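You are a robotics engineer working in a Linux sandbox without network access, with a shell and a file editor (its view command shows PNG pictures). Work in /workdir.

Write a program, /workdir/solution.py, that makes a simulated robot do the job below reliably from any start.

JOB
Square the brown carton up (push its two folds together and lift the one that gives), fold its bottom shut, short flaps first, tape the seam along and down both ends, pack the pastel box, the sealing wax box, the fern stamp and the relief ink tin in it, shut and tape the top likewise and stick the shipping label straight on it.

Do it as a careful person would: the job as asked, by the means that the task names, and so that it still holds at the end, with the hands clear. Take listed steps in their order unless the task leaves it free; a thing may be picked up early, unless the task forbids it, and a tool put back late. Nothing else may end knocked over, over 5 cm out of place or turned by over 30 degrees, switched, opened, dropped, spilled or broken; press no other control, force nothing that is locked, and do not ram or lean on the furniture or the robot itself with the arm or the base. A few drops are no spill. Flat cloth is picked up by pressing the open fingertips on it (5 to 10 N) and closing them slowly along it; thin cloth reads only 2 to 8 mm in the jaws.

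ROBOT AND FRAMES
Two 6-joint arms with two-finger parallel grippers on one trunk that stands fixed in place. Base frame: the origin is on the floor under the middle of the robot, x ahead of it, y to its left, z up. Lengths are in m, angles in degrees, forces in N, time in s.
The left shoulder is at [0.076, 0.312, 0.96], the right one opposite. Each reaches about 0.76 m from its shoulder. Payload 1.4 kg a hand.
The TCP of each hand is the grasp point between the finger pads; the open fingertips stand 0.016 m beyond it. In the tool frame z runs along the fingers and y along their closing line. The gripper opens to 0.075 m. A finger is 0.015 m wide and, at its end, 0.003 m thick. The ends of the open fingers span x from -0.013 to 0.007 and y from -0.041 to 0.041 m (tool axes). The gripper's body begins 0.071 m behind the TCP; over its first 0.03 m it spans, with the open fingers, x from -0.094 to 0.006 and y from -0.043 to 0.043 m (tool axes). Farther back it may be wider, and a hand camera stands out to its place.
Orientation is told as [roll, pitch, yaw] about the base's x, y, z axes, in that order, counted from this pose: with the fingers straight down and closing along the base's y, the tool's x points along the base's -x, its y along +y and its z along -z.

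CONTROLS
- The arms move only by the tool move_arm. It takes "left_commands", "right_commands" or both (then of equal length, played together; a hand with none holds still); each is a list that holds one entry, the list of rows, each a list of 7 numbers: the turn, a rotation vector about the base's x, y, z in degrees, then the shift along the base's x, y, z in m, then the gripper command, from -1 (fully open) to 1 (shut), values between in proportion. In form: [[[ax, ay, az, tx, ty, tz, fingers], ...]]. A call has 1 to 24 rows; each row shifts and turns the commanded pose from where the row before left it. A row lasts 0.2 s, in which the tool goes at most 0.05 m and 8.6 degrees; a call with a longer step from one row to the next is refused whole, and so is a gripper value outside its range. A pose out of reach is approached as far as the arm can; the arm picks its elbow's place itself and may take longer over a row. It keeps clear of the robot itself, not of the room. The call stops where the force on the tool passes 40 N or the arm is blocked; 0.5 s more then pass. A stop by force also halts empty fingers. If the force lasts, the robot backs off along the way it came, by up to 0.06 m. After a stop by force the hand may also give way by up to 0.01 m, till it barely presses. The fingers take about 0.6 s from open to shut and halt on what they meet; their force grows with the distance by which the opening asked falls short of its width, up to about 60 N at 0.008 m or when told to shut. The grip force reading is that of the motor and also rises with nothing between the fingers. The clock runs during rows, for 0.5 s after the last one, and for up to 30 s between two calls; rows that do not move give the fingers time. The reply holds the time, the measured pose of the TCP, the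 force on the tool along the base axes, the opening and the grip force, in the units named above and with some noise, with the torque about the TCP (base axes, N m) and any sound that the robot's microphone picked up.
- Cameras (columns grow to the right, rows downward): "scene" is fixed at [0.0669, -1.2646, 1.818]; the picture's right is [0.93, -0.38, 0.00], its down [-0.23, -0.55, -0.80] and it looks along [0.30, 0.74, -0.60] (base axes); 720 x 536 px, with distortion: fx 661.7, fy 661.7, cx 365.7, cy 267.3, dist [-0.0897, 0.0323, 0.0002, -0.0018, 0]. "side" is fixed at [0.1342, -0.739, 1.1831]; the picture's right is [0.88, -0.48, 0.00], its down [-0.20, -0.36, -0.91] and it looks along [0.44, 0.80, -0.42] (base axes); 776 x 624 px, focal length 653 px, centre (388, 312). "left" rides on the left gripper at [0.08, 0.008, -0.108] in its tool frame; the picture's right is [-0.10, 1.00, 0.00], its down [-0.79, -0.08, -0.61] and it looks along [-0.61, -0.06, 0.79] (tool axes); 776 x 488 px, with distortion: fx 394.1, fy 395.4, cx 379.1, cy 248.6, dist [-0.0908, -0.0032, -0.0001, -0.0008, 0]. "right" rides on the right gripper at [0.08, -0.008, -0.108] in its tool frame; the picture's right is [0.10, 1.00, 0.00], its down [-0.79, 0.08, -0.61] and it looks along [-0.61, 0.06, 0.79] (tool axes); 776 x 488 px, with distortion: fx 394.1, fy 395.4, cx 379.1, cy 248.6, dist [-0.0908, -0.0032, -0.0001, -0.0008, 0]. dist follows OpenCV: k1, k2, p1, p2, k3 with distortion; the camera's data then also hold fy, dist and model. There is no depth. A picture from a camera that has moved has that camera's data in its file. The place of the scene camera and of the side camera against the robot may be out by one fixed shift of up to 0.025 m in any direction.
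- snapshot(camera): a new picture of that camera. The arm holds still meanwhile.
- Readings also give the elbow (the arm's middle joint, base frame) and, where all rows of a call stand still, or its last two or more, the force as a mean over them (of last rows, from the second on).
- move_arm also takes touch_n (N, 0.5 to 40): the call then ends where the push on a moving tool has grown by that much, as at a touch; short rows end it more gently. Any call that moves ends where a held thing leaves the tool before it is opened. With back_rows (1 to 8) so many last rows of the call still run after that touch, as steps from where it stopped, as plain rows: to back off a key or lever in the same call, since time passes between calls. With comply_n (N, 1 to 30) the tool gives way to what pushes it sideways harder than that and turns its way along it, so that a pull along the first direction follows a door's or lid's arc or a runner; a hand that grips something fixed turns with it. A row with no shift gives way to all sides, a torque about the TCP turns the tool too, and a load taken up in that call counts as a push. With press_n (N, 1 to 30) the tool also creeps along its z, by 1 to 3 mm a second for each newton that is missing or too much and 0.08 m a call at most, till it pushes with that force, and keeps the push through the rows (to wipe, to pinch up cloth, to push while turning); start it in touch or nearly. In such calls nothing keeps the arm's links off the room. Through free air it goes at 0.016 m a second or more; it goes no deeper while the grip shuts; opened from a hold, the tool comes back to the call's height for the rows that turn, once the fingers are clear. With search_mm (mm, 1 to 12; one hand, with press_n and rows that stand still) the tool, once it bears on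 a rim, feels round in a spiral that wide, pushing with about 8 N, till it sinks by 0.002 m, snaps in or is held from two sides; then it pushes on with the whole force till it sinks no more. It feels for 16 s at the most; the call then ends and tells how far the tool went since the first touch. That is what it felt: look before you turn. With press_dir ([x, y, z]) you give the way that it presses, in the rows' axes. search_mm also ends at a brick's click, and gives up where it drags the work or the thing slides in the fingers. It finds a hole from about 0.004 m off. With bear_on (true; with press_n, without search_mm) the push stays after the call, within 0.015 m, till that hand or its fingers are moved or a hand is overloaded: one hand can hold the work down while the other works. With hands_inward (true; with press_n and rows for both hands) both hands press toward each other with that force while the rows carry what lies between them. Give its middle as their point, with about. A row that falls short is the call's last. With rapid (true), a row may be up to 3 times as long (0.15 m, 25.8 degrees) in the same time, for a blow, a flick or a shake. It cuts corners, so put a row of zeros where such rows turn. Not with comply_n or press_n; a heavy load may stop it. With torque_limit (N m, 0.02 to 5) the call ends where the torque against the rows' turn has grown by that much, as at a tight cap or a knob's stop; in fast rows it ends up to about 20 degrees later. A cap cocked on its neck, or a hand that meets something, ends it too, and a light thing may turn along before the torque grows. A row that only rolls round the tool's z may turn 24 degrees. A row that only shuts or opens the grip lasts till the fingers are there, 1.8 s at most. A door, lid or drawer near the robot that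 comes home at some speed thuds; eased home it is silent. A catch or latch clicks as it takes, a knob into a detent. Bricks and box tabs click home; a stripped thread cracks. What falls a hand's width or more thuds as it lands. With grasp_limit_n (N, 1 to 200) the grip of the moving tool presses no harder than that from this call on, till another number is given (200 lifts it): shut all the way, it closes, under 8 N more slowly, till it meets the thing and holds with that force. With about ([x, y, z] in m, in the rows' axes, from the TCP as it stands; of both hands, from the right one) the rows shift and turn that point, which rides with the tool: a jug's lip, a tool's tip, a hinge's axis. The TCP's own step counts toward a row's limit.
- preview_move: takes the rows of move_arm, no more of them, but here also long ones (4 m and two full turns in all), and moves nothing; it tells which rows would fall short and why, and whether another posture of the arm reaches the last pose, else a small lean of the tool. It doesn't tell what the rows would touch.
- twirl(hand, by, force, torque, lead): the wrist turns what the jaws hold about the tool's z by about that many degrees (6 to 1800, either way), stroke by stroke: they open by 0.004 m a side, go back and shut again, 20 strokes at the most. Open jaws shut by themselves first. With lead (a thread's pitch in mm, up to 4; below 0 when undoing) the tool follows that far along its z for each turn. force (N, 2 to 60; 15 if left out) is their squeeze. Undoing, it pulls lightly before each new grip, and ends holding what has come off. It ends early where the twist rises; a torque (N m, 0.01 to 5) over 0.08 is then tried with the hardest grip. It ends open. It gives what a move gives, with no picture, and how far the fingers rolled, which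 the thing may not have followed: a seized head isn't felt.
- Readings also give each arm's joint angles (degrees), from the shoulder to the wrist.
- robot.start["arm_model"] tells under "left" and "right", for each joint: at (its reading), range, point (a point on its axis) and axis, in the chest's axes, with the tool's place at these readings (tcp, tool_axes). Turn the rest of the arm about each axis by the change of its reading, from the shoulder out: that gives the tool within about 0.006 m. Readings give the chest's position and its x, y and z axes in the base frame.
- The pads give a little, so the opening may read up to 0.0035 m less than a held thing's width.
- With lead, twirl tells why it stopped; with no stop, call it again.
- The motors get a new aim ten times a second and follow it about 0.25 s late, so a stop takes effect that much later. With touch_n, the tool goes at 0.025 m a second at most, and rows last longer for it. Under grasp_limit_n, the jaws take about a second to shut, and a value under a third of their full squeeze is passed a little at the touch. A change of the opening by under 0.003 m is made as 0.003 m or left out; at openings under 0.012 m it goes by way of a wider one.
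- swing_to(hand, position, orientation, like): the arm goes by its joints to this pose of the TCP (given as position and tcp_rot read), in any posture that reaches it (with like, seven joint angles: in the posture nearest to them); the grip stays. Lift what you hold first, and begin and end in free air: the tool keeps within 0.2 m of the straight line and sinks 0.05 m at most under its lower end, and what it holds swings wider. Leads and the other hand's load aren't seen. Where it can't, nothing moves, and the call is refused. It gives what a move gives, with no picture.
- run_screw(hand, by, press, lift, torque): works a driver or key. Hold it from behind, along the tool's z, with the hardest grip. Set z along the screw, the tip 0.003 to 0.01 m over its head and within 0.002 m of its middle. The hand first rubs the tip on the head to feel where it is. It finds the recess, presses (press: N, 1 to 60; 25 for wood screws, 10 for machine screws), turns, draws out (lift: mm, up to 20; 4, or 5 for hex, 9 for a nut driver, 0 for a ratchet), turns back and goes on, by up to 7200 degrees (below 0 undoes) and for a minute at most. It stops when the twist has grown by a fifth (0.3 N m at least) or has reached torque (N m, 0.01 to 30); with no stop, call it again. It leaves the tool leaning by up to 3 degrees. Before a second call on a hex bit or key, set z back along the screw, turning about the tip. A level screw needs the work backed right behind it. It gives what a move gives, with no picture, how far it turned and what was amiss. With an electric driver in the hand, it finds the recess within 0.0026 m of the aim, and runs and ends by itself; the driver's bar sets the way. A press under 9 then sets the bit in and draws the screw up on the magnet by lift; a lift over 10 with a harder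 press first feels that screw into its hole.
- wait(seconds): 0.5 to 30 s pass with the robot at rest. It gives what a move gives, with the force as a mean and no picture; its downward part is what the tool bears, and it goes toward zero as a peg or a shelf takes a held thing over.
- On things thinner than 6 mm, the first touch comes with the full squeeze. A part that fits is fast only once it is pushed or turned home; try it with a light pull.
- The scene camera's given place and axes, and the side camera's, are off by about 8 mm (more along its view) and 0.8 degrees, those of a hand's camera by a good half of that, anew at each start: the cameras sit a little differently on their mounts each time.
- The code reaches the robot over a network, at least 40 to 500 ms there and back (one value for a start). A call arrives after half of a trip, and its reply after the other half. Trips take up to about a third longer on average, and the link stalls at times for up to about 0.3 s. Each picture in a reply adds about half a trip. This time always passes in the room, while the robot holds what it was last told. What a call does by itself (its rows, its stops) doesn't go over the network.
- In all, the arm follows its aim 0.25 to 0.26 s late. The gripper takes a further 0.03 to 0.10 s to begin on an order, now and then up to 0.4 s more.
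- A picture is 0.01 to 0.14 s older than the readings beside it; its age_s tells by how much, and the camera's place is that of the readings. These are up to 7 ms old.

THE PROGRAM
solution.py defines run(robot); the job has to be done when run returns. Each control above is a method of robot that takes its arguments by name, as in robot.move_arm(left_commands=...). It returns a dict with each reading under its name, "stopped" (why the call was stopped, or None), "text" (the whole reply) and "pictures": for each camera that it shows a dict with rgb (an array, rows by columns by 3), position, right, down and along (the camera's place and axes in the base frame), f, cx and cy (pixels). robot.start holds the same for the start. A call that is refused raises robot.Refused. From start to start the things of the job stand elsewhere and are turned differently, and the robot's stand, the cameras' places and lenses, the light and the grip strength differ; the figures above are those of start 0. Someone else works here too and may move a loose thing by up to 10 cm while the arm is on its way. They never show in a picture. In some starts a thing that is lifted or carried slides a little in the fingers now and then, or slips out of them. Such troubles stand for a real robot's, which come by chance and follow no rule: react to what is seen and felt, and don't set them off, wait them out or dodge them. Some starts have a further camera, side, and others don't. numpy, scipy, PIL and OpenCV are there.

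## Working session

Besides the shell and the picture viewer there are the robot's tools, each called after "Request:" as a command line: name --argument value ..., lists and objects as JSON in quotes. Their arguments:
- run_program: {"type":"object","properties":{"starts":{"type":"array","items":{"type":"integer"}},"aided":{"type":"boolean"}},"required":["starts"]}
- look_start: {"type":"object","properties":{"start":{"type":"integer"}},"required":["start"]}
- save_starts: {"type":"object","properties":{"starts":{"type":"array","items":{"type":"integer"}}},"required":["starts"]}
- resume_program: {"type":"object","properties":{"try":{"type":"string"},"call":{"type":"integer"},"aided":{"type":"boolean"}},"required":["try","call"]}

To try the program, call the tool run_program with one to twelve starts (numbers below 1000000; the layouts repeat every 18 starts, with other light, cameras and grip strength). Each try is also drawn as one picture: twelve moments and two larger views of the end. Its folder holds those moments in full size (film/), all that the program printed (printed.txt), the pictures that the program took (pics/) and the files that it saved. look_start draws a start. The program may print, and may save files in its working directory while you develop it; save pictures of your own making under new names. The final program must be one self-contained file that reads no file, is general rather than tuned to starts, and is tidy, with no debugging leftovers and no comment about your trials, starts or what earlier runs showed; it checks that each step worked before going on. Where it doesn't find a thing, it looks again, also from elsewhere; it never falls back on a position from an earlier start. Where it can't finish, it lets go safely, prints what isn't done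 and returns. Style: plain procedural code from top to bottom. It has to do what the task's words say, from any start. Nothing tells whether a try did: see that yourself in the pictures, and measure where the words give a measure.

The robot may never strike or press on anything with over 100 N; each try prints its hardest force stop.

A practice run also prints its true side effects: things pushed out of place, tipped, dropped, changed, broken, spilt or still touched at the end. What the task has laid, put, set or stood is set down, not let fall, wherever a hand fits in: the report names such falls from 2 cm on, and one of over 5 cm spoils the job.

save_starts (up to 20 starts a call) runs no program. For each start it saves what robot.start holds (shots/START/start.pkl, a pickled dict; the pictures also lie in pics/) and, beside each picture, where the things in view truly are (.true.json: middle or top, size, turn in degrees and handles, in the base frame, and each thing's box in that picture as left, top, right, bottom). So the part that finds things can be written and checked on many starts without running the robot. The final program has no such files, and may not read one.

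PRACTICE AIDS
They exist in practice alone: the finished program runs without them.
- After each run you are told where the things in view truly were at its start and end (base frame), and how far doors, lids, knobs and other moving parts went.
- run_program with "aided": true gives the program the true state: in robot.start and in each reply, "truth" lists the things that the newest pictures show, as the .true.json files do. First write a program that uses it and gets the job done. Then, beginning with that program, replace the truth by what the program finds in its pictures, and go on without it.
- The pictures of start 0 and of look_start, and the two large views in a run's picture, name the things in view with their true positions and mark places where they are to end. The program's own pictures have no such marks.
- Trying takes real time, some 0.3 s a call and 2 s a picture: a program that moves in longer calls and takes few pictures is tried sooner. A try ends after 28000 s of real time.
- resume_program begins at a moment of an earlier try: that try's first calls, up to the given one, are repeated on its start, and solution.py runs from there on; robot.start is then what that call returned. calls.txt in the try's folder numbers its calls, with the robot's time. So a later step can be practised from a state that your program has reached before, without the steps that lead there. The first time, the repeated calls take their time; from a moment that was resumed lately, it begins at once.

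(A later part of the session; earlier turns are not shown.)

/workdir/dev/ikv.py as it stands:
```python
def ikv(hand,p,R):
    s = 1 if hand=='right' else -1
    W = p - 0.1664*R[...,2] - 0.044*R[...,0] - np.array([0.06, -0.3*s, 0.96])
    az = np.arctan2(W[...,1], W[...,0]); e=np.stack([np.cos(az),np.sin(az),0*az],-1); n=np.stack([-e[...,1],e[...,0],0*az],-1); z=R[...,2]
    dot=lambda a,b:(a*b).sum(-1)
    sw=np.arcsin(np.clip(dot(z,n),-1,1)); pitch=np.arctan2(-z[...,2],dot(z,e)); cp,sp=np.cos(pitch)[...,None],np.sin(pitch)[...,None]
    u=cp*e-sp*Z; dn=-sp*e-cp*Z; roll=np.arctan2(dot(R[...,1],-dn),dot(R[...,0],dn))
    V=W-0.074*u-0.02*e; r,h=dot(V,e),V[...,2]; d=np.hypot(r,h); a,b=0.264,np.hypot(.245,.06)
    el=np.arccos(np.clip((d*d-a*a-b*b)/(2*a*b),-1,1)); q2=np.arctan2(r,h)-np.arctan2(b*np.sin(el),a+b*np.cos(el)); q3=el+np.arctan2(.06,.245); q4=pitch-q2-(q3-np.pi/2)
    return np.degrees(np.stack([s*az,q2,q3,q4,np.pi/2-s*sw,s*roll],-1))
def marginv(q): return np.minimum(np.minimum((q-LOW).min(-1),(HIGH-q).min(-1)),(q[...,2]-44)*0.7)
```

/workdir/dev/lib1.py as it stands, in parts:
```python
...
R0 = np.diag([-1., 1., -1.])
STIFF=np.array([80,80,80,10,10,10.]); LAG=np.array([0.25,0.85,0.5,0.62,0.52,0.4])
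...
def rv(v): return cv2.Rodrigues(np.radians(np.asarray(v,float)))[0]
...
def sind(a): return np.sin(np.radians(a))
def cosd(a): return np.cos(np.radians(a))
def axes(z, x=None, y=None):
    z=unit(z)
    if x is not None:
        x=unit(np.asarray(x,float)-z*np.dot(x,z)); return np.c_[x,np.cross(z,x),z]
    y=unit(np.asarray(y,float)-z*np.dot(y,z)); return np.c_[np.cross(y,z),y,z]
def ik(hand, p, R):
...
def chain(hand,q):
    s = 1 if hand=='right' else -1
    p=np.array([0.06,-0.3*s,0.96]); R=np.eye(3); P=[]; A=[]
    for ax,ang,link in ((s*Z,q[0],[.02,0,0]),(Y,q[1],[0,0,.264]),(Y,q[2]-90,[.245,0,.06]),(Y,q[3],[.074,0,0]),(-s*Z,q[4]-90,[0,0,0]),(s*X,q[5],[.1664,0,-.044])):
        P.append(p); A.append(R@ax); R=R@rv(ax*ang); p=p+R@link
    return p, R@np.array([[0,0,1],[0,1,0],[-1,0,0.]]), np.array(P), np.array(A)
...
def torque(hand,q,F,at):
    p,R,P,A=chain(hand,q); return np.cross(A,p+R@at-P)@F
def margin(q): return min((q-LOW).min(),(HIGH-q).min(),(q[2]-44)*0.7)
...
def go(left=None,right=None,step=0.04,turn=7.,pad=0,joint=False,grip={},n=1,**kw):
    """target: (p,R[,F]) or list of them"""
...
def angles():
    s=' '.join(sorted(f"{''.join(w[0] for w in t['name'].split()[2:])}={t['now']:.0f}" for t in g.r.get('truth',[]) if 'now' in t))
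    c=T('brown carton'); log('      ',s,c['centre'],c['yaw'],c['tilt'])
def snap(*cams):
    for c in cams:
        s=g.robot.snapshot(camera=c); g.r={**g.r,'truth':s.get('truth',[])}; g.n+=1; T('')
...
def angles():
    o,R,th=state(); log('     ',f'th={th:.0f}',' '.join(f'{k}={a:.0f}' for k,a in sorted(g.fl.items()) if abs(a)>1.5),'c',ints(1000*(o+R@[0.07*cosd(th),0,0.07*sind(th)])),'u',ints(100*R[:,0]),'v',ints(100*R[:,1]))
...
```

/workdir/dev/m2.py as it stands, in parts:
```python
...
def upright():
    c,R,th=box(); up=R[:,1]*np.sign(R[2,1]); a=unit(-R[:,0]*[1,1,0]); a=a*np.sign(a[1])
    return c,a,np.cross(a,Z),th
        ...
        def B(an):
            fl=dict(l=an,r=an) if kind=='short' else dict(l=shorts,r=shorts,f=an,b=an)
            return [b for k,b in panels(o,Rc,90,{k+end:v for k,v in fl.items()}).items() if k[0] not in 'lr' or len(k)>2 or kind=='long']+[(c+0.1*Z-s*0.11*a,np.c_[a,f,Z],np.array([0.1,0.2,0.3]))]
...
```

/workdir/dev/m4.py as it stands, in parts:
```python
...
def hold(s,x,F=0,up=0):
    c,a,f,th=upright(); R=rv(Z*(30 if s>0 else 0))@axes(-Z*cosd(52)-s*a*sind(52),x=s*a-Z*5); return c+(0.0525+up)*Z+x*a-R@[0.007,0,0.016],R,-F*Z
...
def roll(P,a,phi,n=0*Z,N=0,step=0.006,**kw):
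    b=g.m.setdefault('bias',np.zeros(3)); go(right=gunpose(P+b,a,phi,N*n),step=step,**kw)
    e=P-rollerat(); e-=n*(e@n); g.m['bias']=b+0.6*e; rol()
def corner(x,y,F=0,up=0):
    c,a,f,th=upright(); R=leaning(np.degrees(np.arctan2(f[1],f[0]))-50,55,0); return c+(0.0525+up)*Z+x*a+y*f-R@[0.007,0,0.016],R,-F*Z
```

View /workdir/view/b.jpg

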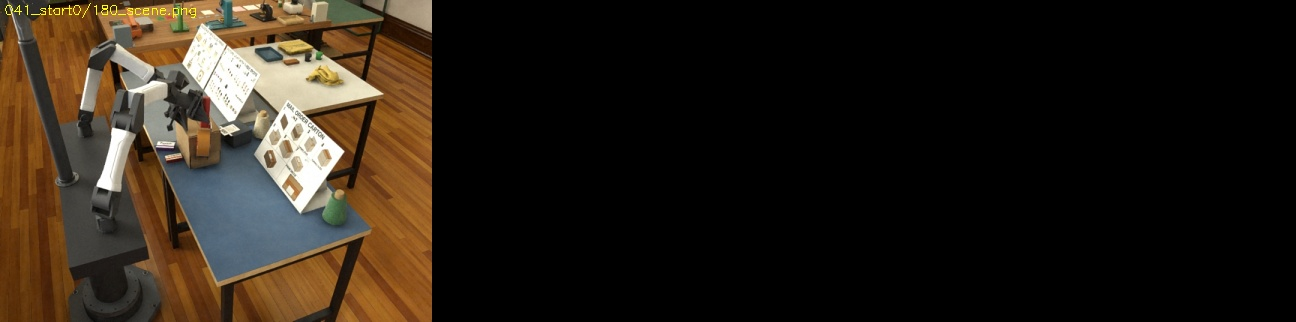

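```bash
cd /workdir && cat > /tmp/c1.py <<'E'
exec(open('dev/lib1.py').read())
for run in ('040','041'):
  H=pickle.load(open(f'runs/{run}_start0/hist.pkl','rb'))
  a=np.array([.29,.957,0]); f=np.cross(a,Z); B=np.array([a,f,Z])
  for i,e in enumerate(H[:22]):
    r,cmd,load,x=e; q=np.delete(r['right_joint angles'],2); w,com,at=load['right']; p,R,P,A=chain('right',q); J=np.cross(A,p+R@at-P)
    C=B@(J.T/STIFF)@J@B.T*1000
    dq=ik('right',*cmd['right'])-q-np.degrees(torque('right',q,w*Z,com)/STIFF)
    ff=np.degrees(torque('right',q,x['want']['right'][2],at)/STIFF)
    if i in(0,8) : print(np.round(C,1)); print(np.round(np.degrees(J@B.T/STIFF[:,None]).T,2))
    print(i,np.round(B@(p+R@at-[.481,-.035,.841])*1000),'dq',np.round(dq,1),'ff',np.round(ff,1),np.round(x['way']['right'],0), np.round(B@r['right_wrist_force']))
    if run=='041' and i>7: break
E
python3 /tmp/c1.py
```

```text
[[ 8.6 -2.6  6.4]
 [-2.6 11.8  8. ]
 [ 6.4  8.  14.6]]
[[ 0.23 -0.03 -0.08 -0.45 -1.1   0.96]
 [-0.19 -0.08 -0.24 -1.29  1.19  0.06]
 [ 0.   -0.27 -0.35 -1.53 -0.22  0.9 ]]
0 [-115.    1.    4.] dq [ 0.6  0.1 -1.1  0.6 -1.8  1.1] ff [ 0.5 -0.1 -0.2 -0.9 -2.2  1.9] [ 1.  0. -1.  1.  1. -1.] [-4. -2. -6.]
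1 [-115.   -1.   21.] dq [ 0.5 -0.7 -1.2  0.7 -1.7  1.3] ff [ 0.5 -0.  -0.2 -0.9 -2.2  1.9] [ 1. -1. -1.  1.  1. -1.] [-2.  0. -8.]
2 [-115.   -1.   39.] dq [ 0.4 -0.7 -1.4  1.  -1.9  1.4] ff [ 0.5 -0.  -0.1 -0.9 -2.2  1.9] [ 1. -1. -1.  1.  1. -1.] [-1.  0. -7.]
3 [-117.   -1.   54.] dq [-0.2 -0.1 -1.3  1.6  0.2 -0.4] ff [0. 0. 0. 0. 0. 0.] [ 1. -1. -1.  1.  1. -1.] [-1.  0. -6.]
4 [-114.   -0.   65.] dq [ 0.4  0.6 -1.6  2.   1.1 -0.5] ff [0. 0. 0. 0. 0. 0.] [ 1.  1. -1.  1.  1. -1.] [-1. -1. -7.]
5 [-96.   1.  70.] dq [ 0.3  0.6 -1.2  1.8  0.7 -0.2] ff [0. 0. 0. 0. 0. 0.] [ 1.  1. -1.  1.  1. -1.] [-1. -0. -4.]
6 [-94.  -3.  60.] dq [ 0.4  1.   0.8  2.3  0.7 -0.6] ff [ 0.   0.6  0.7  3.   0.2 -1.4] [ 1.  1.  1. -1.  1.  1.] [1. 2. 0.]
7 [-74.  -0.  59.] dq [ 0.3  1.8  0.3  5.7  0.3 -1.6] ff [ 0.   1.2  1.5  6.1  0.2 -2.7] [ 1.  1. -1. -1.  1.  1.] [-4. -2. -3.]
[[13.5 -0.4  9.3]
 [-0.4 10.4  7.3]
 [ 9.3  7.3 14.4]]
[[ 0.23 -0.03 -0.15 -1.12 -1.13  1.13]
 [-0.23 -0.03 -0.16 -1.19  1.16  0.08]
 [ 0.   -0.32 -0.37 -1.54 -0.03  0.69]]
8 [-50.   0.  59.] dq [ 0.2  1.6  0.5  5.7  0.2 -1.9] ff [ 0.   1.3  1.5  6.1  0.1 -2.7] [ 1.  1. -1. -1.  1.  1.] [-3. -1. -3.]
9 [-50.   0.  59.] dq [ 0.2  1.6  0.5  5.7  0.3 -1.9] ff [ 0.   1.3  1.5  6.1  0.1 -2.7] [ 1.  1. -1. -1.  1.  1.] [-2. -1. -2.]
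10 [-50.   0.  59.] dq [ 0.2  1.5  0.6  5.7  0.3 -1.9] ff [ 0.   1.3  1.5  6.1  0.1 -2.7] [ 1.  1. -1. -1.  1.  1.] [-2. -1. -2.]
11 [-50.   1.  59.] dq [ 0.2  1.5  0.6  5.7  0.2 -1.9] ff [ 0.   1.3  1.5  6.1  0.1 -2.7] [ 1.  1. -1. -1.  1.  1.] [-3. -1. -3.]
12 [-19.   2.  59.] dq [ 0.2  1.4  0.2  5.8 -0.3 -2. ] ff [ 0.   1.2  1.3  5.4 -0.  -2.4] [ 1.  1. -1.  0.  1.  1.] [-2. -2. -3.]
13 [11.  1. 59.] dq [ 0.3  1.5  0.2  6.6 -0.  -1.8] ff [ 0.   1.2  1.3  5.4 -0.1 -2.4] [ 1.  1. -1.  1.  1.  1.] [-4. -1. -3.]
14 [40.  0. 59.] dq [ 0.4  1.4  0.7  5.7  0.1 -1.9] ff [ 0.   1.3  1.3  5.3 -0.2 -2.4] [ 1.  1. -1.  1.  1.  1.] [-5. -2. -4.]
15 [69. -0. 60.] dq [ 0.5  1.9  0.3  5.7  0.2 -2. ] ff [ 0.   1.3  1.3  5.3 -0.3 -2.4] [ 1.  1. -1.  1.  1.  1.] [-4. -1. -3.]
16 [91.  1. 60.] dq [ 0.4  1.7  0.4  5.9 -0.  -1.8] ff [ 0.   1.4  1.3  5.3 -0.4 -2.4] [ 1.  1. -1.  1.  1.  1.] [-5. -0. -2.]
17 [111.   3.  66.] dq [ 0.4  0.5 -0.8  1.4  0.4 -0.1] ff [0. 0. 0. 0. 0. 0.] [ 1.  1. -1.  1.  1.  1.] [ 2.  1. -4.]
18 [127.   0.  66.] dq [ 0.4  0.9 -1.4  2.   0.9  0.5] ff [0. 0. 0. 0. 0. 0.] [ 1.  1. -1.  1.  1.  1.] [-4. -1. -7.]
19 [151.   1.  67.] dq [ 0.3  0.7 -0.8  1.3  0.6  0.4] ff [0. 0. 0. 0. 0. 0.] [ 1.  1. -1.  1.  1.  1.] [-8. -3. -8.]
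20 [170.   0.  65.] dq [ 0.2  0.9 -1.2  1.4  0.4  0.3] ff [0. 0. 0. 0. 0. 0.] [ 1.  1. -1.  1.  1.  1.] [-5. -2. -6.]
21 [175.   2.  68.] dq [-0.2 -1.2  0.7 -0.1 -0.3  0.1] ff [0. 0. 0. 0. 0. 0.] [-1. -1.  1. -1. -1.  1.] [-0.  0. -6.]
[[ 8.6 -2.6  6.4]
 [-2.6 11.7  8. ]
 [ 6.4  8.  14.8]]
[[ 0.24 -0.03 -0.08 -0.45 -1.1   0.96]
 [-0.19 -0.08 -0.24 -1.28  1.19  0.06]
 [ 0.   -0.27 -0.35 -1.55 -0.21  0.91]]
0 [-114.    3.    5.] dq [ 1.  -0.  -1.4  0.3 -4.2  2.7] ff [ 0.9 -0.1 -0.3 -1.8 -4.4  3.8] [ 1.  0. -1.  1.  1. -1.] [-4. -1. -7.]
1 [-113.   -3.   20.] dq [ 0.8 -0.9 -1.4 -0.2 -3.9  3. ] ff [ 0.9 -0.1 -0.3 -1.8 -4.3  3.9] [ 1. -1. -1.  1.  1. -1.] [-4.  1. -8.]
2 [-114.   -3.   37.] dq [ 0.6 -0.8 -1.8  0.  -4.   3.1] ff [ 0.9 -0.1 -0.3 -1.8 -4.3  3.9] [-0. -1. -1.  1. -0. -1.] [-3. -2. -8.]
3 [-114.   -0.   47.] dq [-0.1 -0.6 -1.1  0.4 -2.5  1.3] ff [ 0.5 -0.  -0.1 -0.9 -2.2  1.9] [-1. -1. -1.  1. -1. -1.] [-1.  0. -6.]
4 [-117.    3.   59.] dq [ 0.1  0.3 -1.5  2.1  0.5 -0.5] ff [0. 0. 0. 0. 0. 0.] [ 1. -0. -1.  1.  1. -1.] [-2. -1. -6.]
5 [-113.    1.   63.] dq [ 0.4  0.4 -1.2  1.8  0.9 -0.3] ff [0. 0. 0. 0. 0. 0.] [ 1.  1. -1.  1.  1. -1.] [-3. -2. -7.]
6 [-99.   0.  67.] dq [ 0.1  0.5 -1.1  1.6  0.5 -0.5] ff [0. 0. 0. 0. 0. 0.] [ 1.  1. -1.  1.  1. -1.] [-3. -3. -8.]
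7 [-124.  -20.   26.] dq [ 0.2  0.6  0.1  2.1 -0.2 -0.3] ff [ 0.   1.1  1.4  5.4  0.4 -2.4] [ 1.  1.  1. -1.  1.  0.] [-1. -1. -5.]
[[15.4  2.5  7.7]
 [ 2.5 12.4  7.1]
 [ 7.7  7.1  8.2]]
[[ 0.21 -0.06 -0.18 -1.24 -1.16  1.24]
 [-0.19 -0.07 -0.21 -1.5   1.06  0.14]
 [ 0.   -0.26 -0.31 -1.09 -0.05  0.43]]
8 [-117.  -40.  -13.] dq [-0.1  0.6 -0.9  0.8 -0.1  0.2] ff [ 0.   1.8  2.2  7.6  0.4 -3. ] [ 1.  1. -1. -1.  1.  1.] [-3. -2. -6.]
```

```bash
cd /workdir && ls runs/041_start0/film; for r in 038 039; do dev/lg runs/${r}_start0 | sed -E 's/th=90 bb=90//; s/lb=90 rb=90//; s/bt=.*u -29,-96,0//' | cut -c1-150; done; cat dev/e23.py
```

```text
00_222s.png
01_222s.png
02_235s.png
03_235s.png
04_249s.png
05_249s.png
06_262s.png
07_262s.png
08_263s.png
09_263s.png
10_263s.png
11_263s.png
runs/038_start0
resumed /workdir/runs/037_start0/hist.pkl 223.6 223.6 TEXT ['heard: rip']
t226.4 R e0,2,-2/1 F1,2,0 roller -115,-1,0 ('-121,0,1', 51) F 3,0,0   
t228.2 R e1,3,-1/1 F-1,2,2 roller -113,-1,1 ('-121,-2,0', 51) F 2,-2,2    TEXT ['heard: rip']
t230.1 R e-1,3,0/1 F-2,2,2 roller -114,-3,17 ('-122,-1,15', 52) F 1,-2,2   
t231.9 R e-2,4,-1/1 F-2,1,2 roller -114,-4,31 ('-122,-3,29', 52) F 1,-2,2   
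t233.7 R e-2,4,-1/1 F-2,1,2 roller -114,-4,46 ('-121,-4,45', 51) F 1,-2,2   
t237.9 R e-3,18,-1/5 F1,1,-1 roller -95,-20,63 ('-99,-15,65', 52) F 1,1,-1   
t240.3 R e0,16,-7/4 F-2,-2,0 roller -94,-16,61 ('-97,-14,64', 56) F -2,-1,0    TEXT ['heard: rip']
t242.8 R e0,10,-8/3 F-2,-2,-1 roller -97,-10,59 ('-99,-8,64', 61) F -2,-2,-1   
t245.0 R e-8,-6,-29/7 F-1,0,-1 roller -130,-20,27 ('-134,-24,30', 72) F 0,-1,-1    TEXT ['heard: snap']
t248.4 R e-18,-8,-51/12 F0,0,0 roller -130,-41,1 ('-133,-43,4', 75) F 0,0,0   
t250.2 R e-21,-10,-58/14 F-1,-1,2 roller -118,-45,-8 ('-120,-46,-5', 76) F -1,-1,2   
t252.0 R e-22,-19,-62/16 F-2,1,2 roller -117,-42,-16 ('-121,-42,-13', 80) F 0,-2,2   
runs/039_start0
resumed /workdir/runs/038_start0/hist.pkl 252.0 252.0
t255.5 R e-1,1,3/1 F-1,-1,1 roller -158,1,24 ('-165,-1,26', 67) F -1,-1,1   
t258.3 R e-1,0,-5/0 F0,0,0
def main():
    c,a,f,th=upright(); snap('scene')
    go(right=gunpose(c-0.118*a,a,50,3*a),step=0.004); rol()
    go(right=gunpose(c-0.118*a,a,50,5*a),n=3); rol()
    for z in (0.015,0.03,0.045):
        go(right=gunpose(c-0.118*a+z*Z,a,50,4*a),step=0.004); rol()
    snap('left','scene')
    for d in (20,45,70,90):
        n=a*cosd(d)-Z*sind(d); phi=50+d/6
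        go(right=gunpose(c-0.1055*a+0.0525*Z-0.0125*n,a,phi,4*n),step=0.003); rol()
    snap('left','scene')
    for x in (-0.09,-0.07,-0.05):
        go(right=gunpose(c+x*a+0.065*Z,a,65,-6*Z),step=0.005); rol()
    snap('left','side','scene')
```

```bash
cd /workdir && cat > dev/e27.py <<'E'
def main():
    c,a,f,th=upright()
    roll(c-0.114*a,a,55,a,5,0.004)
    for z in (0.02,0.044): roll(c-0.114*a+z*Z,a,55,a,5)
    roll(c-0.115*a+0.048*Z,a,55,a,2)
    roll(c-0.117*a+0.058*Z,a,58)
    roll(c-0.111*a+0.067*Z,a,62)
    roll(c-0.088*a+0.066*Z,a,65)
    roll(c-0.086*a+0.061*Z,a,65,-Z,1.5)
    roll(c-0.082*a+0.060*Z,a,65,-Z,4)
    for x in (-0.065,-0.05): roll(c+x*a+0.06*Z,a,65,-Z,6)
    go(left=[hold(1,0,0,0.005),hold(1,0.03,0,0.02)]); angles()
    go(left=corner(0.09,-0.056,0,0.02),grip={'left':1}); go(left=corner(0.09,-0.056,8),n=3); angles()
    roll(c-0.02*a+0.06*Z,a,65,-Z,6)
    roll(c-0.015*a+0.075*Z,a,65,n=Z)
    roll(c+0.03*a+0.075*Z,a,65); snap('left')
    roll(c+0.03*a+0.061*Z,a,65,-Z,2)
    for x in (0.04,0.07,0.09): roll(c+x*a+0.06*Z,a,65,-Z,6)
    roll(c+0.094*a+0.06*Z,a,70,-Z,2)
    roll(c+0.105*a+0.072*Z,a,75); snap('left')
    roll(c+0.138*a+0.072*Z,a,85)
    roll(c+0.14*a+0.045*Z,a,90)
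    roll(c+0.14*a+0.02*Z,a,90); snap('left')
    roll(c+0.14*a+0.08*Z,a,80)
    roll(c+0.07*a+0.13*Z,a,65); snap('left')
    roll(c-0.2*a+0.13*Z+0.08*f,a,65,step=0.02)
    snap('side','left')
E
cat dev/lib1.py dev/m2.py dev/m3.py dev/m4.py dev/e27.py > solution.py; python3 dev/mock.py 037_start0 121; tail -3 /tmp/mock_start0/log.txt
```

```text
   WARN ('right', array([ 49.,  55.,  12.,  57., 150.,  40.]))
FAIL reach
 calls 147
      th=90 bb=90 bt=2 fb=90 ft=2 lb=90 rb=90 c 481,-35,841 u -29,-96,0 v 0,0,-100
   WARN ('right', array([ 49.,  55.,  12.,  57., 150.,  40.]))
FAIL reach
```

```bash
cd /workdir && python3 - <<'E'
s=open('dev/e27.py').read()
i=s.index("    roll(c+0.094*a"); 
s=s[:i]+'''    roll(c+0.094*a+0.06*Z,a,65,-Z,2)
    roll(c+0.10*a+0.075*Z,a,65,n=Z)
    roll(c+0.135*a+0.07*Z,a,65)
    roll(c+0.138*a+0.045*Z,a,68); snap('left')
    roll(c+0.13*a+0.08*Z,a,60)
    roll(c+0.07*a+0.11*Z,a,55); snap('left')
    roll(c-0.2*a+0.13*Z+0.08*f,a,55,step=0.02)
    snap('side','left')
'''
open('dev/e27.py','w').write(s)
E
cat dev/lib1.py dev/m2.py dev/m3.py dev/m4.py dev/e27.py > solution.py; python3 dev/mock.py 037_start0 121
```

```text
 calls 154
```

Request:
resume_program --try "037_start0" --call 121 --aided true

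```text
start 0: the program ran to its end; ended at 282 s after 33 calls; force stops 0; side effects: order carton front bottom is still touched; order gun is still touched; picture: runs/042_start0/film.png
truly, at the start (base frame, m): brown carton middle [0.54, -0.063, 0.722], turned -111.0 degrees; pastel box middle [0.405, 0.252, 0.731], turned -26.0 degrees; brown carton inside top [0.498, -0.047, 0.793], turned -111.0 degrees; sealing wax box middle [0.414, 0.148, 0.73], turned -4.0 degrees; fern stamp middle [0.572, 0.229, 0.732], turned -149.0 degrees; relief ink tin middle [0.535, 0.124, 0.737], turned 62.0 degrees; shipping label middle [0.703, 0.185, 0.795], turned -78.0 degrees; brown carton back bottom flap middle [0.409, -0.163, 0.731], turned to 0.0 degrees (shut 90.0, open 0.0); brown carton front bottom flap middle [0.459, -0.032, 0.722], turned to 0.0 degrees (shut 90.0, open 0.0); brown carton right bottom flap middle [0.4, -0.197, 0.724], turned to -0.0 degrees (shut 90.0, open 0.0); brown carton left bottom flap middle [0.476, -0.001, 0.728], turned to 0.0 degrees (shut 90.0, open 0.0); brown carton back wall middle [0.489, -0.194, 0.731], turned to 178.0 degrees (shut 90.0, open 0.0); brown carton right wall middle [0.477, -0.227, 0.724], turned to 2.0 degrees (shut 90.0, open 0.0); brown carton left wall middle [0.553, -0.031, 0.728], turned to 2.0 degrees (shut 90.0, open 0.0); brown carton back top flap middle [0.57, -0.225, 0.731], turned to 0.0 degrees (shut 90.0, open 0.0); brown carton right top flap middle [0.554, -0.256, 0.724], turned to -0.0 degrees (shut 90.0, open 0.0)
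truly, at the end (base frame, m): brown carton middle [0.414, -0.005, 0.841], turned -108.0 degrees; pastel box middle [0.405, 0.252, 0.731], turned -26.0 degrees; brown carton inside top [0.482, -0.027, 0.886], turned -108.0 degrees; sealing wax box middle [0.414, 0.148, 0.73], turned -4.0 degrees; shipping label middle [0.703, 0.185, 0.795], turned -78.0 degrees; brown carton left bottom flap middle [0.504, 0.041, 0.888], turned to 90.0 degrees (shut 90.0, open 0.0); red tape gun middle [0.453, -0.371, 1.053], turned 70.0 degrees; brown carton left wall middle [0.515, 0.075, 0.841], turned to 89.6 degrees (shut 90.0, open 0.0); brown carton front bottom flap middle [0.448, -0.016, 0.892], turned to 90.3 degrees (shut 90.0, open 0.0); brown carton back bottom flap middle [0.517, -0.038, 0.892], turned to 90.0 degrees (shut 90.0, open 0.0); brown carton left top flap middle [0.515, 0.075, 0.759], turned to 0.0 degrees (shut 90.0, open 0.0); brown carton back wall middle [0.551, -0.049, 0.842], turned to 90.4 degrees (shut 90.0, open 0.0); brown carton front top flap middle [0.415, -0.005, 0.755], turned to 1.9 degrees (shut 90.0, open 0.0); brown carton right bottom flap middle [0.461, -0.095, 0.888], turned to 90.0 degrees (shut 90.0, open 0.0); brown carton back top flap middle [0.55, -0.049, 0.755], turned to 1.4 degrees (shut 90.0, open 0.0); brown carton right wall middle [0.45, -0.129, 0.842], turned to 89.6 degrees (shut 90.0, open 0.0)
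truly, parts that move: brown carton back bottom flap turns from 90 (shut) to 0 (open) degrees: 0 at the start, 0 to 90.3 on the way, 90 at the end; brown carton front bottom flap turns from 90 (shut) to 0 (open) degrees: 0 at the start, 0 to 90.3 on the way, 90.3 at the end; brown carton right bottom flap turns from 90 (shut) to 0 (open) degrees: -0 at the start, -0 to 90 on the way, 90 at the end; brown carton left bottom flap turns from 90 (shut) to 0 (open) degrees: 0 at the start, 0 to 90 on the way, 90 at the end; brown carton back wall turns from 90 (shut) to 0 (open) degrees: 178 at the start, 90.4 to 178 on the way, 90.4 at the end; brown carton right wall turns from 90 (shut) to 0 (open) degrees: 2 at the start, 2 to 89.6 on the way, 89.6 at the end; brown carton left wall turns from 90 (shut) to 0 (open) degrees: 2 at the start, 2 to 89.6 on the way, 89.6 at the end; brown carton back top flap turns from 90 (shut) to 0 (open) degrees: 0 at the start, 0 to 2.4 on the way, 1.4 at the end
```

```bash
cd /workdir && dev/lg | sed -E 's/th=90 bb=90//; s/lb=90 rb=90//; s/bt=.*u -29,-96,0//' | cut -c1-150; dev/pics "" 0.8 3
```

```text
/workdir/runs/042_start0
resumed /workdir/runs/037_start0/hist.pkl 223.6 223.6 TEXT ['heard: rip']
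t226.4 R e1,5,0/1 F-1,3,2 roller -114,0,3 ('-122,3,3', 56) F 2,-2,2   fb=90 ft=2  c 482,-27,841 u -30,-95,0 TEXT ['heard: rip']
t228.2 R e-1,5,0/2 F-1,2,2 roller -114,0,22 ('-122,2,21', 56) F 2,-2,2   fb=90 ft=2  c 482,-27,841 u -30,-95,0 TEXT ['heard: rip']
t230.1 R e-1,6,-1/2 F-2,2,3 roller -114,1,44 ('-121,3,44', 55) F 1,-3,3   fb=90 ft=2  c 482,-27,841 u -30,-95,0
t231.3 R e-1,6,2/2 F-3,-1,2 roller -115,3,51 ('-120,4,52', 55) F -2,-2,2   fb=90 ft=2  c 482,-27,841 u -30,-95,0
t232.9 R e-1,0,1/1 F-3,-1,2 roller -124,7,56 ('-129,6,58', 59) F -2,-2,2   fb=90 ft=2  c 482,-27,841 u -30,-95,0
t234.9 R e1,0,-3/0 F0,0,0 roller -118,4,62 ('-123,4,64', 63) F 0,0,0   fb=90 ft=2  c 482,-27,841 u -30,-95,0
t237.1 R e2,1,-3/0 F-1,-1,1 roller -94,3,64 ('-98,3,67', 66) F -1,-1,1   fb=90 ft=2  c 482,-27,841 u -30,-95,0
t238.4 R e2,1,-2/0 F1,0,-2 roller -95,3,60 ('-98,3,65', 66) F 1,1,-2   fb=90 ft=2  c 482,-27,841 u -30,-95,0 TEXT ['heard: rip']
t239.6 R e0,-2,-1/1 F1,1,-4 roller -95,3,59 ('-97,2,64', 67) F 1,0,-4   fb=90 ft=2  c 482,-27,841 u -30,-95,0 TEXT ['heard: rip']
t241.4 R e1,-3,-2/1 F-1,0,-5 roller -76,4,58 ('-76,2,65', 66) F 0,-1,-5   fb=90 ft=2  c 482,-27,841 u -30,-95,0 TEXT ['heard: rip']
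t243.0 R e1,-2,-3/1 F-1,0,-5 roller -57,3,58 ('-56,0,65', 65) F 0,-1,-5   fb=90 ft=2  c 482,-27,841 u -30,-95,0
t244.9 L e0,4,-7/1 F0,-1,0  fb=90 ft=2  c 482,-27,841 u -30,-95,0
t246.5 L e1,2,-1/0 F1,-1,-1
t248.1 L e5,2,2/1 F1,-2,-10  fb=90 ft=2  c 482,-27,841 u -30,-95,0 TEXT ['heard: rip']
t250.1 R e2,-2,-3/1 F0,0,-6 roller -28,4,57 ('-25,1,65', 65) F 0,0,-6   fb=90 ft=2  c 482,-27,841 u -30,-95,0
t251.9 R e1,2,-1/1 F-2,-1,2 roller -15,-1,77 ('-18,-4,80', 66) F -2,-1,2   fb=90 ft=2  c 482,-27,841 u -30,-95,0
t254.3 R e1,1,-2/0 F-1,-1,1 roller 24,-1,75 ('22,-3,77', 66) F -1,-1,1   fb=90 ft=2  c 482,-27,841 u -30,-95,0 TEXT ['heard: rip']
t256.8 R e2,1,-2/0 F0,0,-2 roller 21,1,60 ('22,-4,64', 66) F 0,0,-2   fb=90 ft=2  c 483,-27,841 u -30,-95,0
t258.2 R e0,-2,-2/1 F0,0,-6 roller 27,2,58 ('30,-1,64', 65) F 0,0,-6   fb=90 ft=2  c 483,-27,841 u -30,-95,0 TEXT ['heard: rip']
t260.4 R e2,-3,-2/1 F-1,0,-6 roller 61,4,58 ('61,1,63', 66) F 0,-1,-6   fb=90 ft=2  c 483,-27,841 u -30,-95,0 TEXT ['heard: rip']
t262.2 R e1,-4,-2/1 F-1,0,-5 roller 81,1,58 ('83,-2,63', 65) F -1,-1,-5   fb=90 ft=2  c 483,-27,841 u -30,-95,0
t263.6 R e1,-1,-1/1 F-1,-1,-1 roller 90,-1,61 ('89,-4,63', 65) F -1,-1,-1   fb=90 ft=2  c 483,-27,841 u -30,-95,0
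t265.2 R e0,0,-2/1 F-1,-1,1 roller 95,-1,76 ('96,-6,78', 65) F -1,-1,1   fb=90 ft=2  c 483,-27,841 u -30,-95,0
t267.4 R e1,1,-3/0 F-1,-1,1 roller 129,-2,69 ('129,-4,71', 65) F -1,-1,1   fb=90 ft=2  c 483,-27,841 u -30,-95,0 TEXT ['heard: snap']
t269.3 R e1,1,1/1 F-1,0,0 roller 132,1,50 ('132,-2,51', 68) F -1,-1,0   fb=90 ft=2  c 483,-27,841 u -30,-95,0
t272.3 R e1,1,1/1 F-1,0,0 roller 123,1,82 ('125,-6,84', 60) F -1,-1,0   fb=90 ft=2  c 483,-27,841 u -30,-95,0
t275.9 R e2,2,4/1 F0,0,0 roller 62,3,113 ('63,-3,115', 55) F 0,0,0   fb=90 ft=2  c 483,-27,841 u -30,-95,0
t280.7 R e1,-2,-7/1 F0,0,0 roller -212,80,119 ('-218,78,120', 57) F 0,0,0   fb=90 ft=2  c 483,-27,841 u -30,-95,0
```

View /workdir/view/b.jpg

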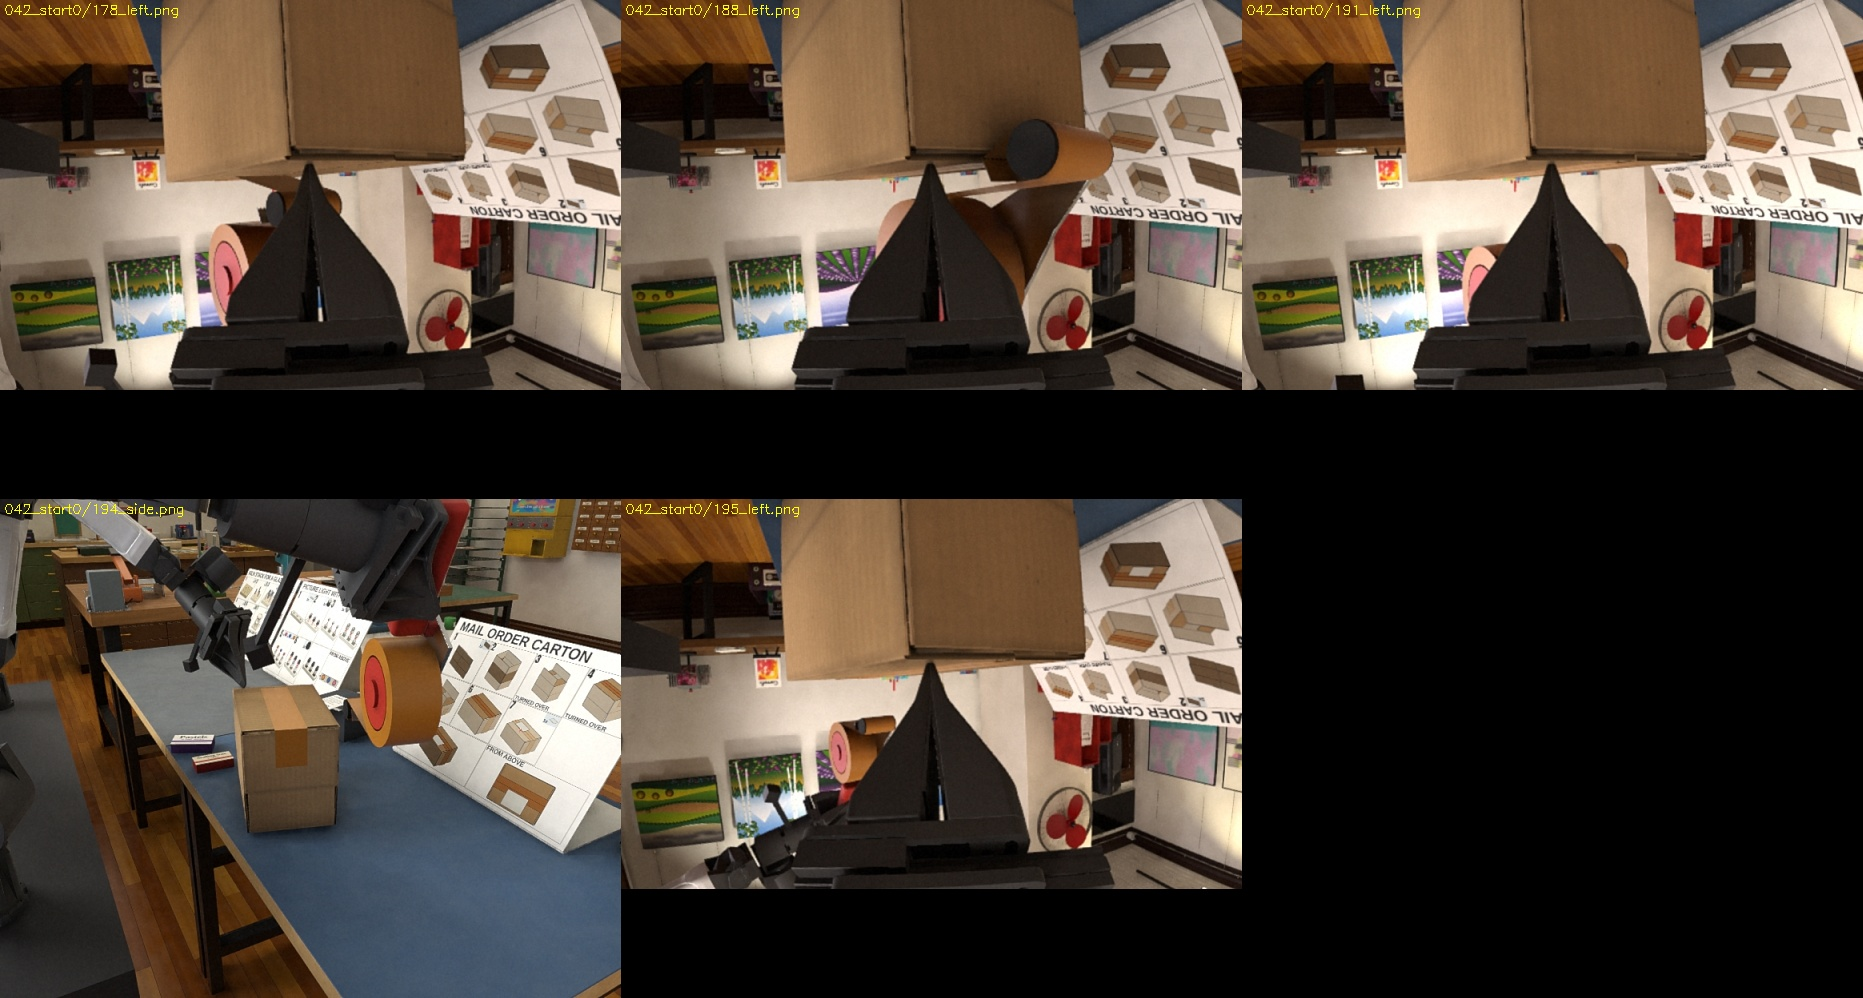

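```bash
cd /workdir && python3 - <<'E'
import cv2,numpy as np
r='runs/042_start0/pics/'
a=cv2.resize(cv2.imread(r+'194_side.png')[200:430,270:470],None,fx=4,fy=4,interpolation=cv2.INTER_CUBIC)
b=cv2.resize(cv2.imread(r+'178_left.png')[170:300,250:480],None,fx=3.5,fy=3.5,interpolation=cv2.INTER_CUBIC)[::-1,::-1]
c=cv2.resize(cv2.imread(r+'188_left.png')[130:260,400:630],None,fx=3.5,fy=3.5,interpolation=cv2.INTER_CUBIC)[::-1,::-1]
o=np.zeros((920,1610,3),np.uint8); o[:,:800]=a; o[:455,805:]=b; o[460:915,805:]=c
cv2.imwrite('view/b.jpg',o)
E
```

```text
(no output)
```

View /workdir/view/b.jpg

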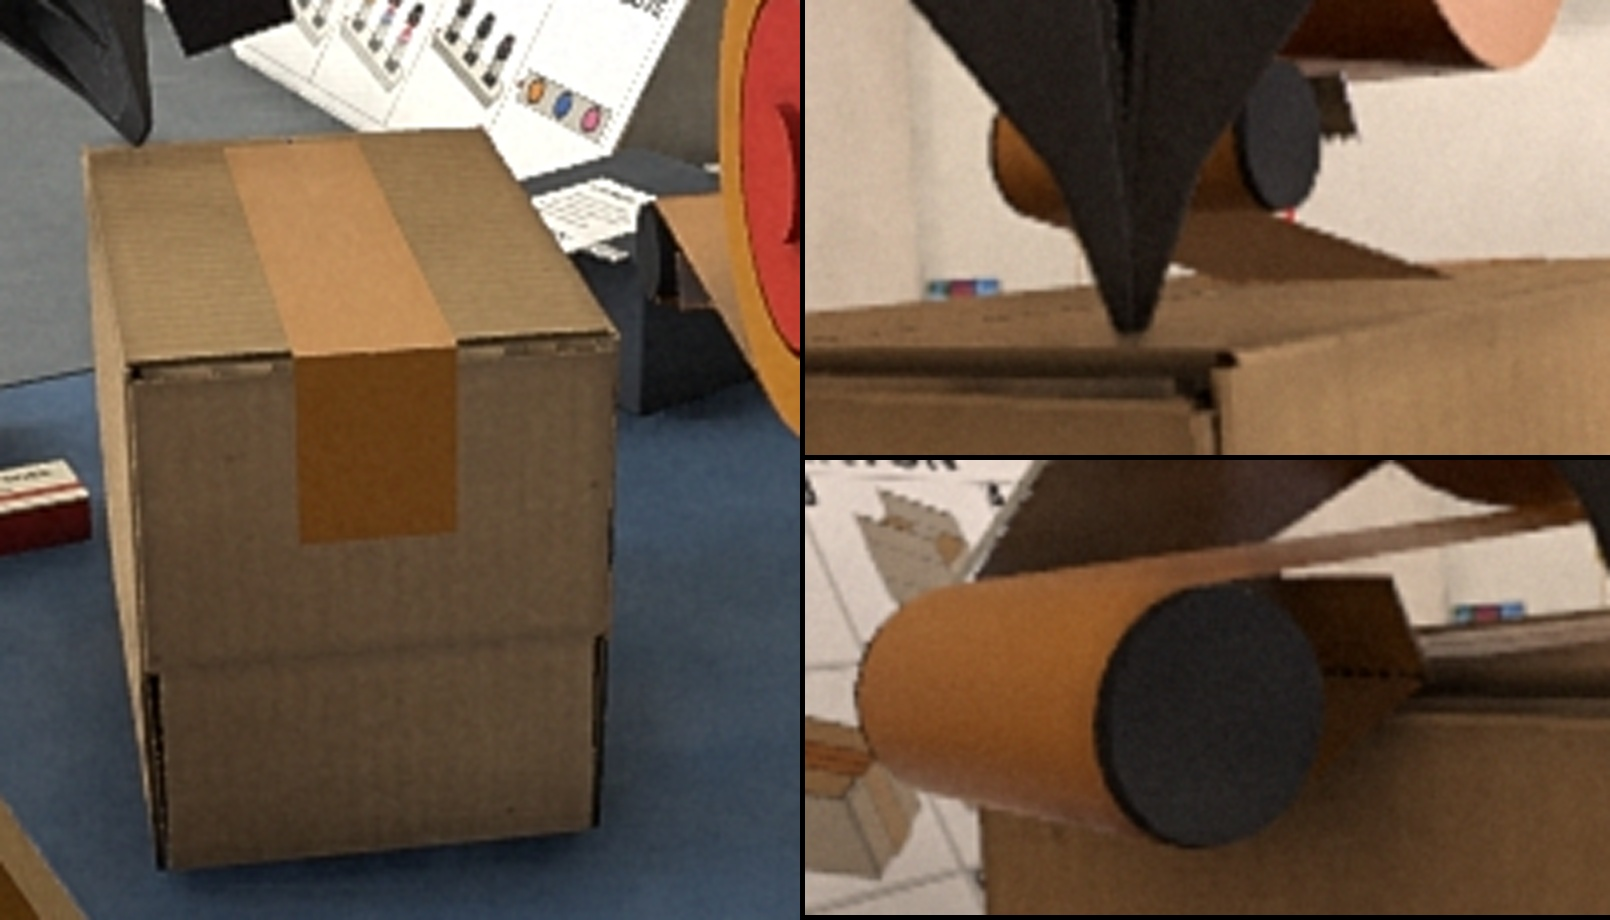

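```bash
cd /workdir && cat > dev/geo.py <<'E'
exec(open('/workdir/dev/lib1.py').read()); exec(open('/workdir/dev/ikv.py').read())
ROLLER=np.array([0.295,-0.032,0])
HAND=np.array([(0,0,0.006,0.01),(-0.008,0,-0.015,0.018),(-0.022,0,-0.04,0.03),(-0.07,0,-0.065,0.03),(-0.02,0.02,-0.08,0.03),(-0.02,-0.02,-0.08,0.03),(-0.068,0.02,-0.085,0.03),(-0.068,-0.02,-0.085,0.03),(-0.044,0,-0.125,0.035),(-0.044,0,-0.166,0.04),(0.03,0,-0.118,0.015),(0.085,0.012,-0.113,0.022),(0.085,-0.012,-0.113,0.022)])
GUN=np.array([(x,0,0,0.02) for x in (0.01,0.05,0.09,0.12)]+[(0.19+0.03*cosd(t),0.025+0.03*sind(t),0.005,0.034) for t in range(0,360,60)]+[(0.26,-0.02,0,0.03),(0.29,-0.028,0,0.025)])
def body(h,p,R):
    q=ik(h,p,R); P=chain(h,q)[2]; S=[np.r_[P[i]+s*(P[i+1]-P[i]),0.042] for i in (1,2) for s in np.arange(0,1,0.2)]+[np.r_[P[3],0.042]]
    return np.vstack([S,np.c_[p+HAND[:,:3]@R.T,HAND[:,3]]])
def gap(A,B): return (np.linalg.norm(A[:,None,:3]-B[None,:,:3],axis=2)-A[:,None,3]-B[None,:,3]).min()
def gunM(a,phi):
    gx=a*cosd(phi)-Z*sind(phi); gy=-a*sind(phi)-Z*cosd(phi); return np.c_[gx,gy,np.cross(gx,gy)]
def leaning(az,lean,roll): return rv(Z*az)@rv(-Y*lean)@R0@rv(-Z*roll)
E
cat > /tmp/r2.py <<'E'
exec(open('/workdir/dev/geo.py').read())
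def right(c,a,al,x,z,phi,hx=0.10):
    Rg=axes(X*cosd(al)-Z*sind(al),y=-Y); pg=np.array([hx,0,-0.004]); M=gunM(a,phi); o=c+x*a+z*Z-M@ROLLER
    p,R=o+M@pg,M@Rg; return margin(ik('right',p,R)),np.vstack([body('right',p,R),np.c_[o+GUN[:,:3]@M.T,GUN[:,3]]])
LC=[(az,l,r) for az in range(-120,31,15) for l in (35,50,65) for r in (0,)]
LR=np.array([leaning(*k) for k in LC])
for zc in (0.841,0.772):
 for cx,cy in ((0.47,-0.2),(0.47,-0.1),(0.38,-0.2),(0.38,-0.1)):
  for psi in (0,15,30,45,60):
    c=np.array([cx,cy,zc]); a=np.array([-sind(psi),cosd(psi),0]); f=np.cross(a,Z); out=[]
    for al in (65,75,85):
        m0=min(right(c,a,al,-0.119,0,70)[0],right(c,a,al,-0.09,0.065,70)[0],right(c,a,al,0.09,0.065,100)[0])
        E=[right(c,a,al,0.119,z,ph) for z,ph in ((0.05,125),(0.04,142),(0.0,142),(0,120))]; m1=min(e[0] for e in E); B=np.vstack([e[1] for e in E]); b=(-1,)
        for x in (-0.06,0,0.06):
          for y in (-0.05,0.05):
            P=c+0.0525*Z+x*a+y*f-LR@[0.007,0,0.016]; m=marginv(ikv('left',P,LR))
            for i in np.where(m>10)[0]: b=max(b,(round(gap(body('left',P[i],LR[i]),B),3),x,y,LC[i],round(m[i])))
        out.append((min(m0,m1,20),al,round(m0),round(m1),b))
    print(zc,cx,cy,psi,max(out)[1:])
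E
time python3 /tmp/r2.py | sed 's/np.float64//g'
```

```text
0.841 0.47 -0.2 0 (85, 33, 26, ((-0.042), 0.06, -0.05, (-90, 65, 0), 34))
0.841 0.47 -0.2 15 (85, 44, 37, ((-0.041), 0.06, 0.05, (-90, 65, 0), 16))
0.841 0.47 -0.2 30 (85, 31, 29, ((-0.006), 0.06, 0.05, (-90, 65, 0), 22))
0.841 0.47 -0.2 45 (85, 21, 13, ((0.02), 0.06, 0.05, (-90, 65, 0), 27))
0.841 0.47 -0.2 60 (85, 6, -2, ((0.048), 0, 0.05, (-90, 65, 0), 13))
0.841 0.47 -0.1 0 (85, 26, 9, ((-0.035), 0.06, -0.05, (-90, 35, 0), 22))
0.841 0.47 -0.1 15 (85, 41, 31, ((-0.032), 0.06, -0.05, (0, 35, 0), 22))
0.841 0.47 -0.1 30 (85, 44, 37, ((-0.01), 0.06, 0.05, (-90, 65, 0), 31))
0.841 0.47 -0.1 45 (85, 32, 29, ((0.028), 0, 0.05, (-90, 65, 0), 23))
0.841 0.47 -0.1 60 (85, 16, 14, ((0.063), -0.06, 0.05, (-75, 65, 0), 22))
0.841 0.38 -0.2 0 (85, 19, 16, ((-0.038), 0.06, -0.05, (-30, 35, 0), 23))
0.841 0.38 -0.2 15 (85, 33, 24, ((-0.021), 0.06, 0.05, (-105, 65, 0), 24))
0.841 0.38 -0.2 30 (85, 25, 22, ((0.02), 0.06, 0.05, (-105, 65, 0), 30))
0.841 0.38 -0.2 45 (75, 19, 19, ((0.063), -0.06, 0.05, (-90, 65, 0), 14))
0.841 0.38 -0.2 60 (75, 9, 6, ((0.083), -0.06, 0.05, (-90, 65, 0), 18))
0.841 0.38 -0.1 0 (85, 12, 12, ((-0.029), 0.06, 0.05, (-30, 35, 0), 29))
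0.841 0.38 -0.1 15 (85, 23, 21, ((-0.022), 0, -0.05, (-60, 35, 0), 32))
0.841 0.38 -0.1 30 (85, 39, 29, ((0.012), 0.06, 0.05, (-105, 65, 0), 25))
0.841 0.38 -0.1 45 (85, 30, 26, ((0.048), 0, 0.05, (-105, 65, 0), 27))
0.841 0.38 -0.1 60 (75, 21, 21, ((0.101), -0.06, 0.05, (-105, 65, 0), 16))
0.772 0.47 -0.2 0 (85, 23, 26, ((-0.032), 0.06, -0.05, (-45, 35, 0), 18))
0.772 0.47 -0.2 15 (85, 30, 22, ((-0.029), 0.06, 0.05, (-90, 65, 0), 19))
0.772 0.47 -0.2 30 (75, 31, 30, ((0.005), 0.06, 0.05, (-90, 65, 0), 25))
0.772 0.47 -0.2 45 (75, 21, 14, ((0.031), 0, 0.05, (-90, 65, 0), 12))
0.772 0.47 -0.2 60 (75, -21, -6, ((0.048), 0, 0.05, (-90, 65, 0), 17))
0.772 0.47 -0.1 0 (85, 19, 14, ((-0.028), 0.06, -0.05, (-75, 35, 0), 33))
0.772 0.47 -0.1 15 (85, 26, 31, ((-0.013), 0, -0.05, (-30, 35, 0), 22))
0.772 0.47 -0.1 30 (85, 35, 23, ((-0.001), 0.06, 0.05, (-105, 65, 0), 16))
0.772 0.47 -0.1 45 (75, 31, 28, ((0.031), 0, 0.05, (-90, 65, 0), 26))
0.772 0.47 -0.1 60 (75, 7, 15, ((0.083), -0.06, 0.05, (-90, 65, 0), 11))
0.772 0.38 -0.2 0 (65, 29, 13, ((-0.019), -0.06, -0.05, (-15, 65, 0), 14))
0.772 0.38 -0.2 15 (85, 23, 21, ((-0.008), 0.06, 0.05, (-105, 65, 0), 28))
0.772 0.38 -0.2 30 (75, 26, 22, ((0.029), 0, 0.05, (-105, 65, 0), 18))
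0.772 0.38 -0.2 45 (65, 25, 18, ((0.063), -0.06, 0.05, (-90, 65, 0), 17))
0.772 0.38 -0.2 60 (65, 5, 4, ((0.083), -0.06, 0.05, (-90, 65, 0), 21))
0.772 0.38 -0.1 0 (75, 8, 0, ((-0.026), 0.06, 0.05, (-90, 35, 0), 26))
0.772 0.38 -0.1 15 (85, 15, 21, ((0.004), -0.06, -0.05, (-60, 35, 0), 23))
0.772 0.38 -0.1 30 (85, 26, 22, ((0.02), 0.06, 0.05, (-105, 65, 0), 25))
0.772 0.38 -0.1 45 (75, 30, 26, ((0.051), -0.06, 0.05, (-90, 65, 0), 33))
0.772 0.38 -0.1 60 (65, 22, 21, ((0.101), -0.06, 0.05, (-105, 65, 0), 21))
real	0m14.466s
user	0m14.219s
sys	0m0.161s
```

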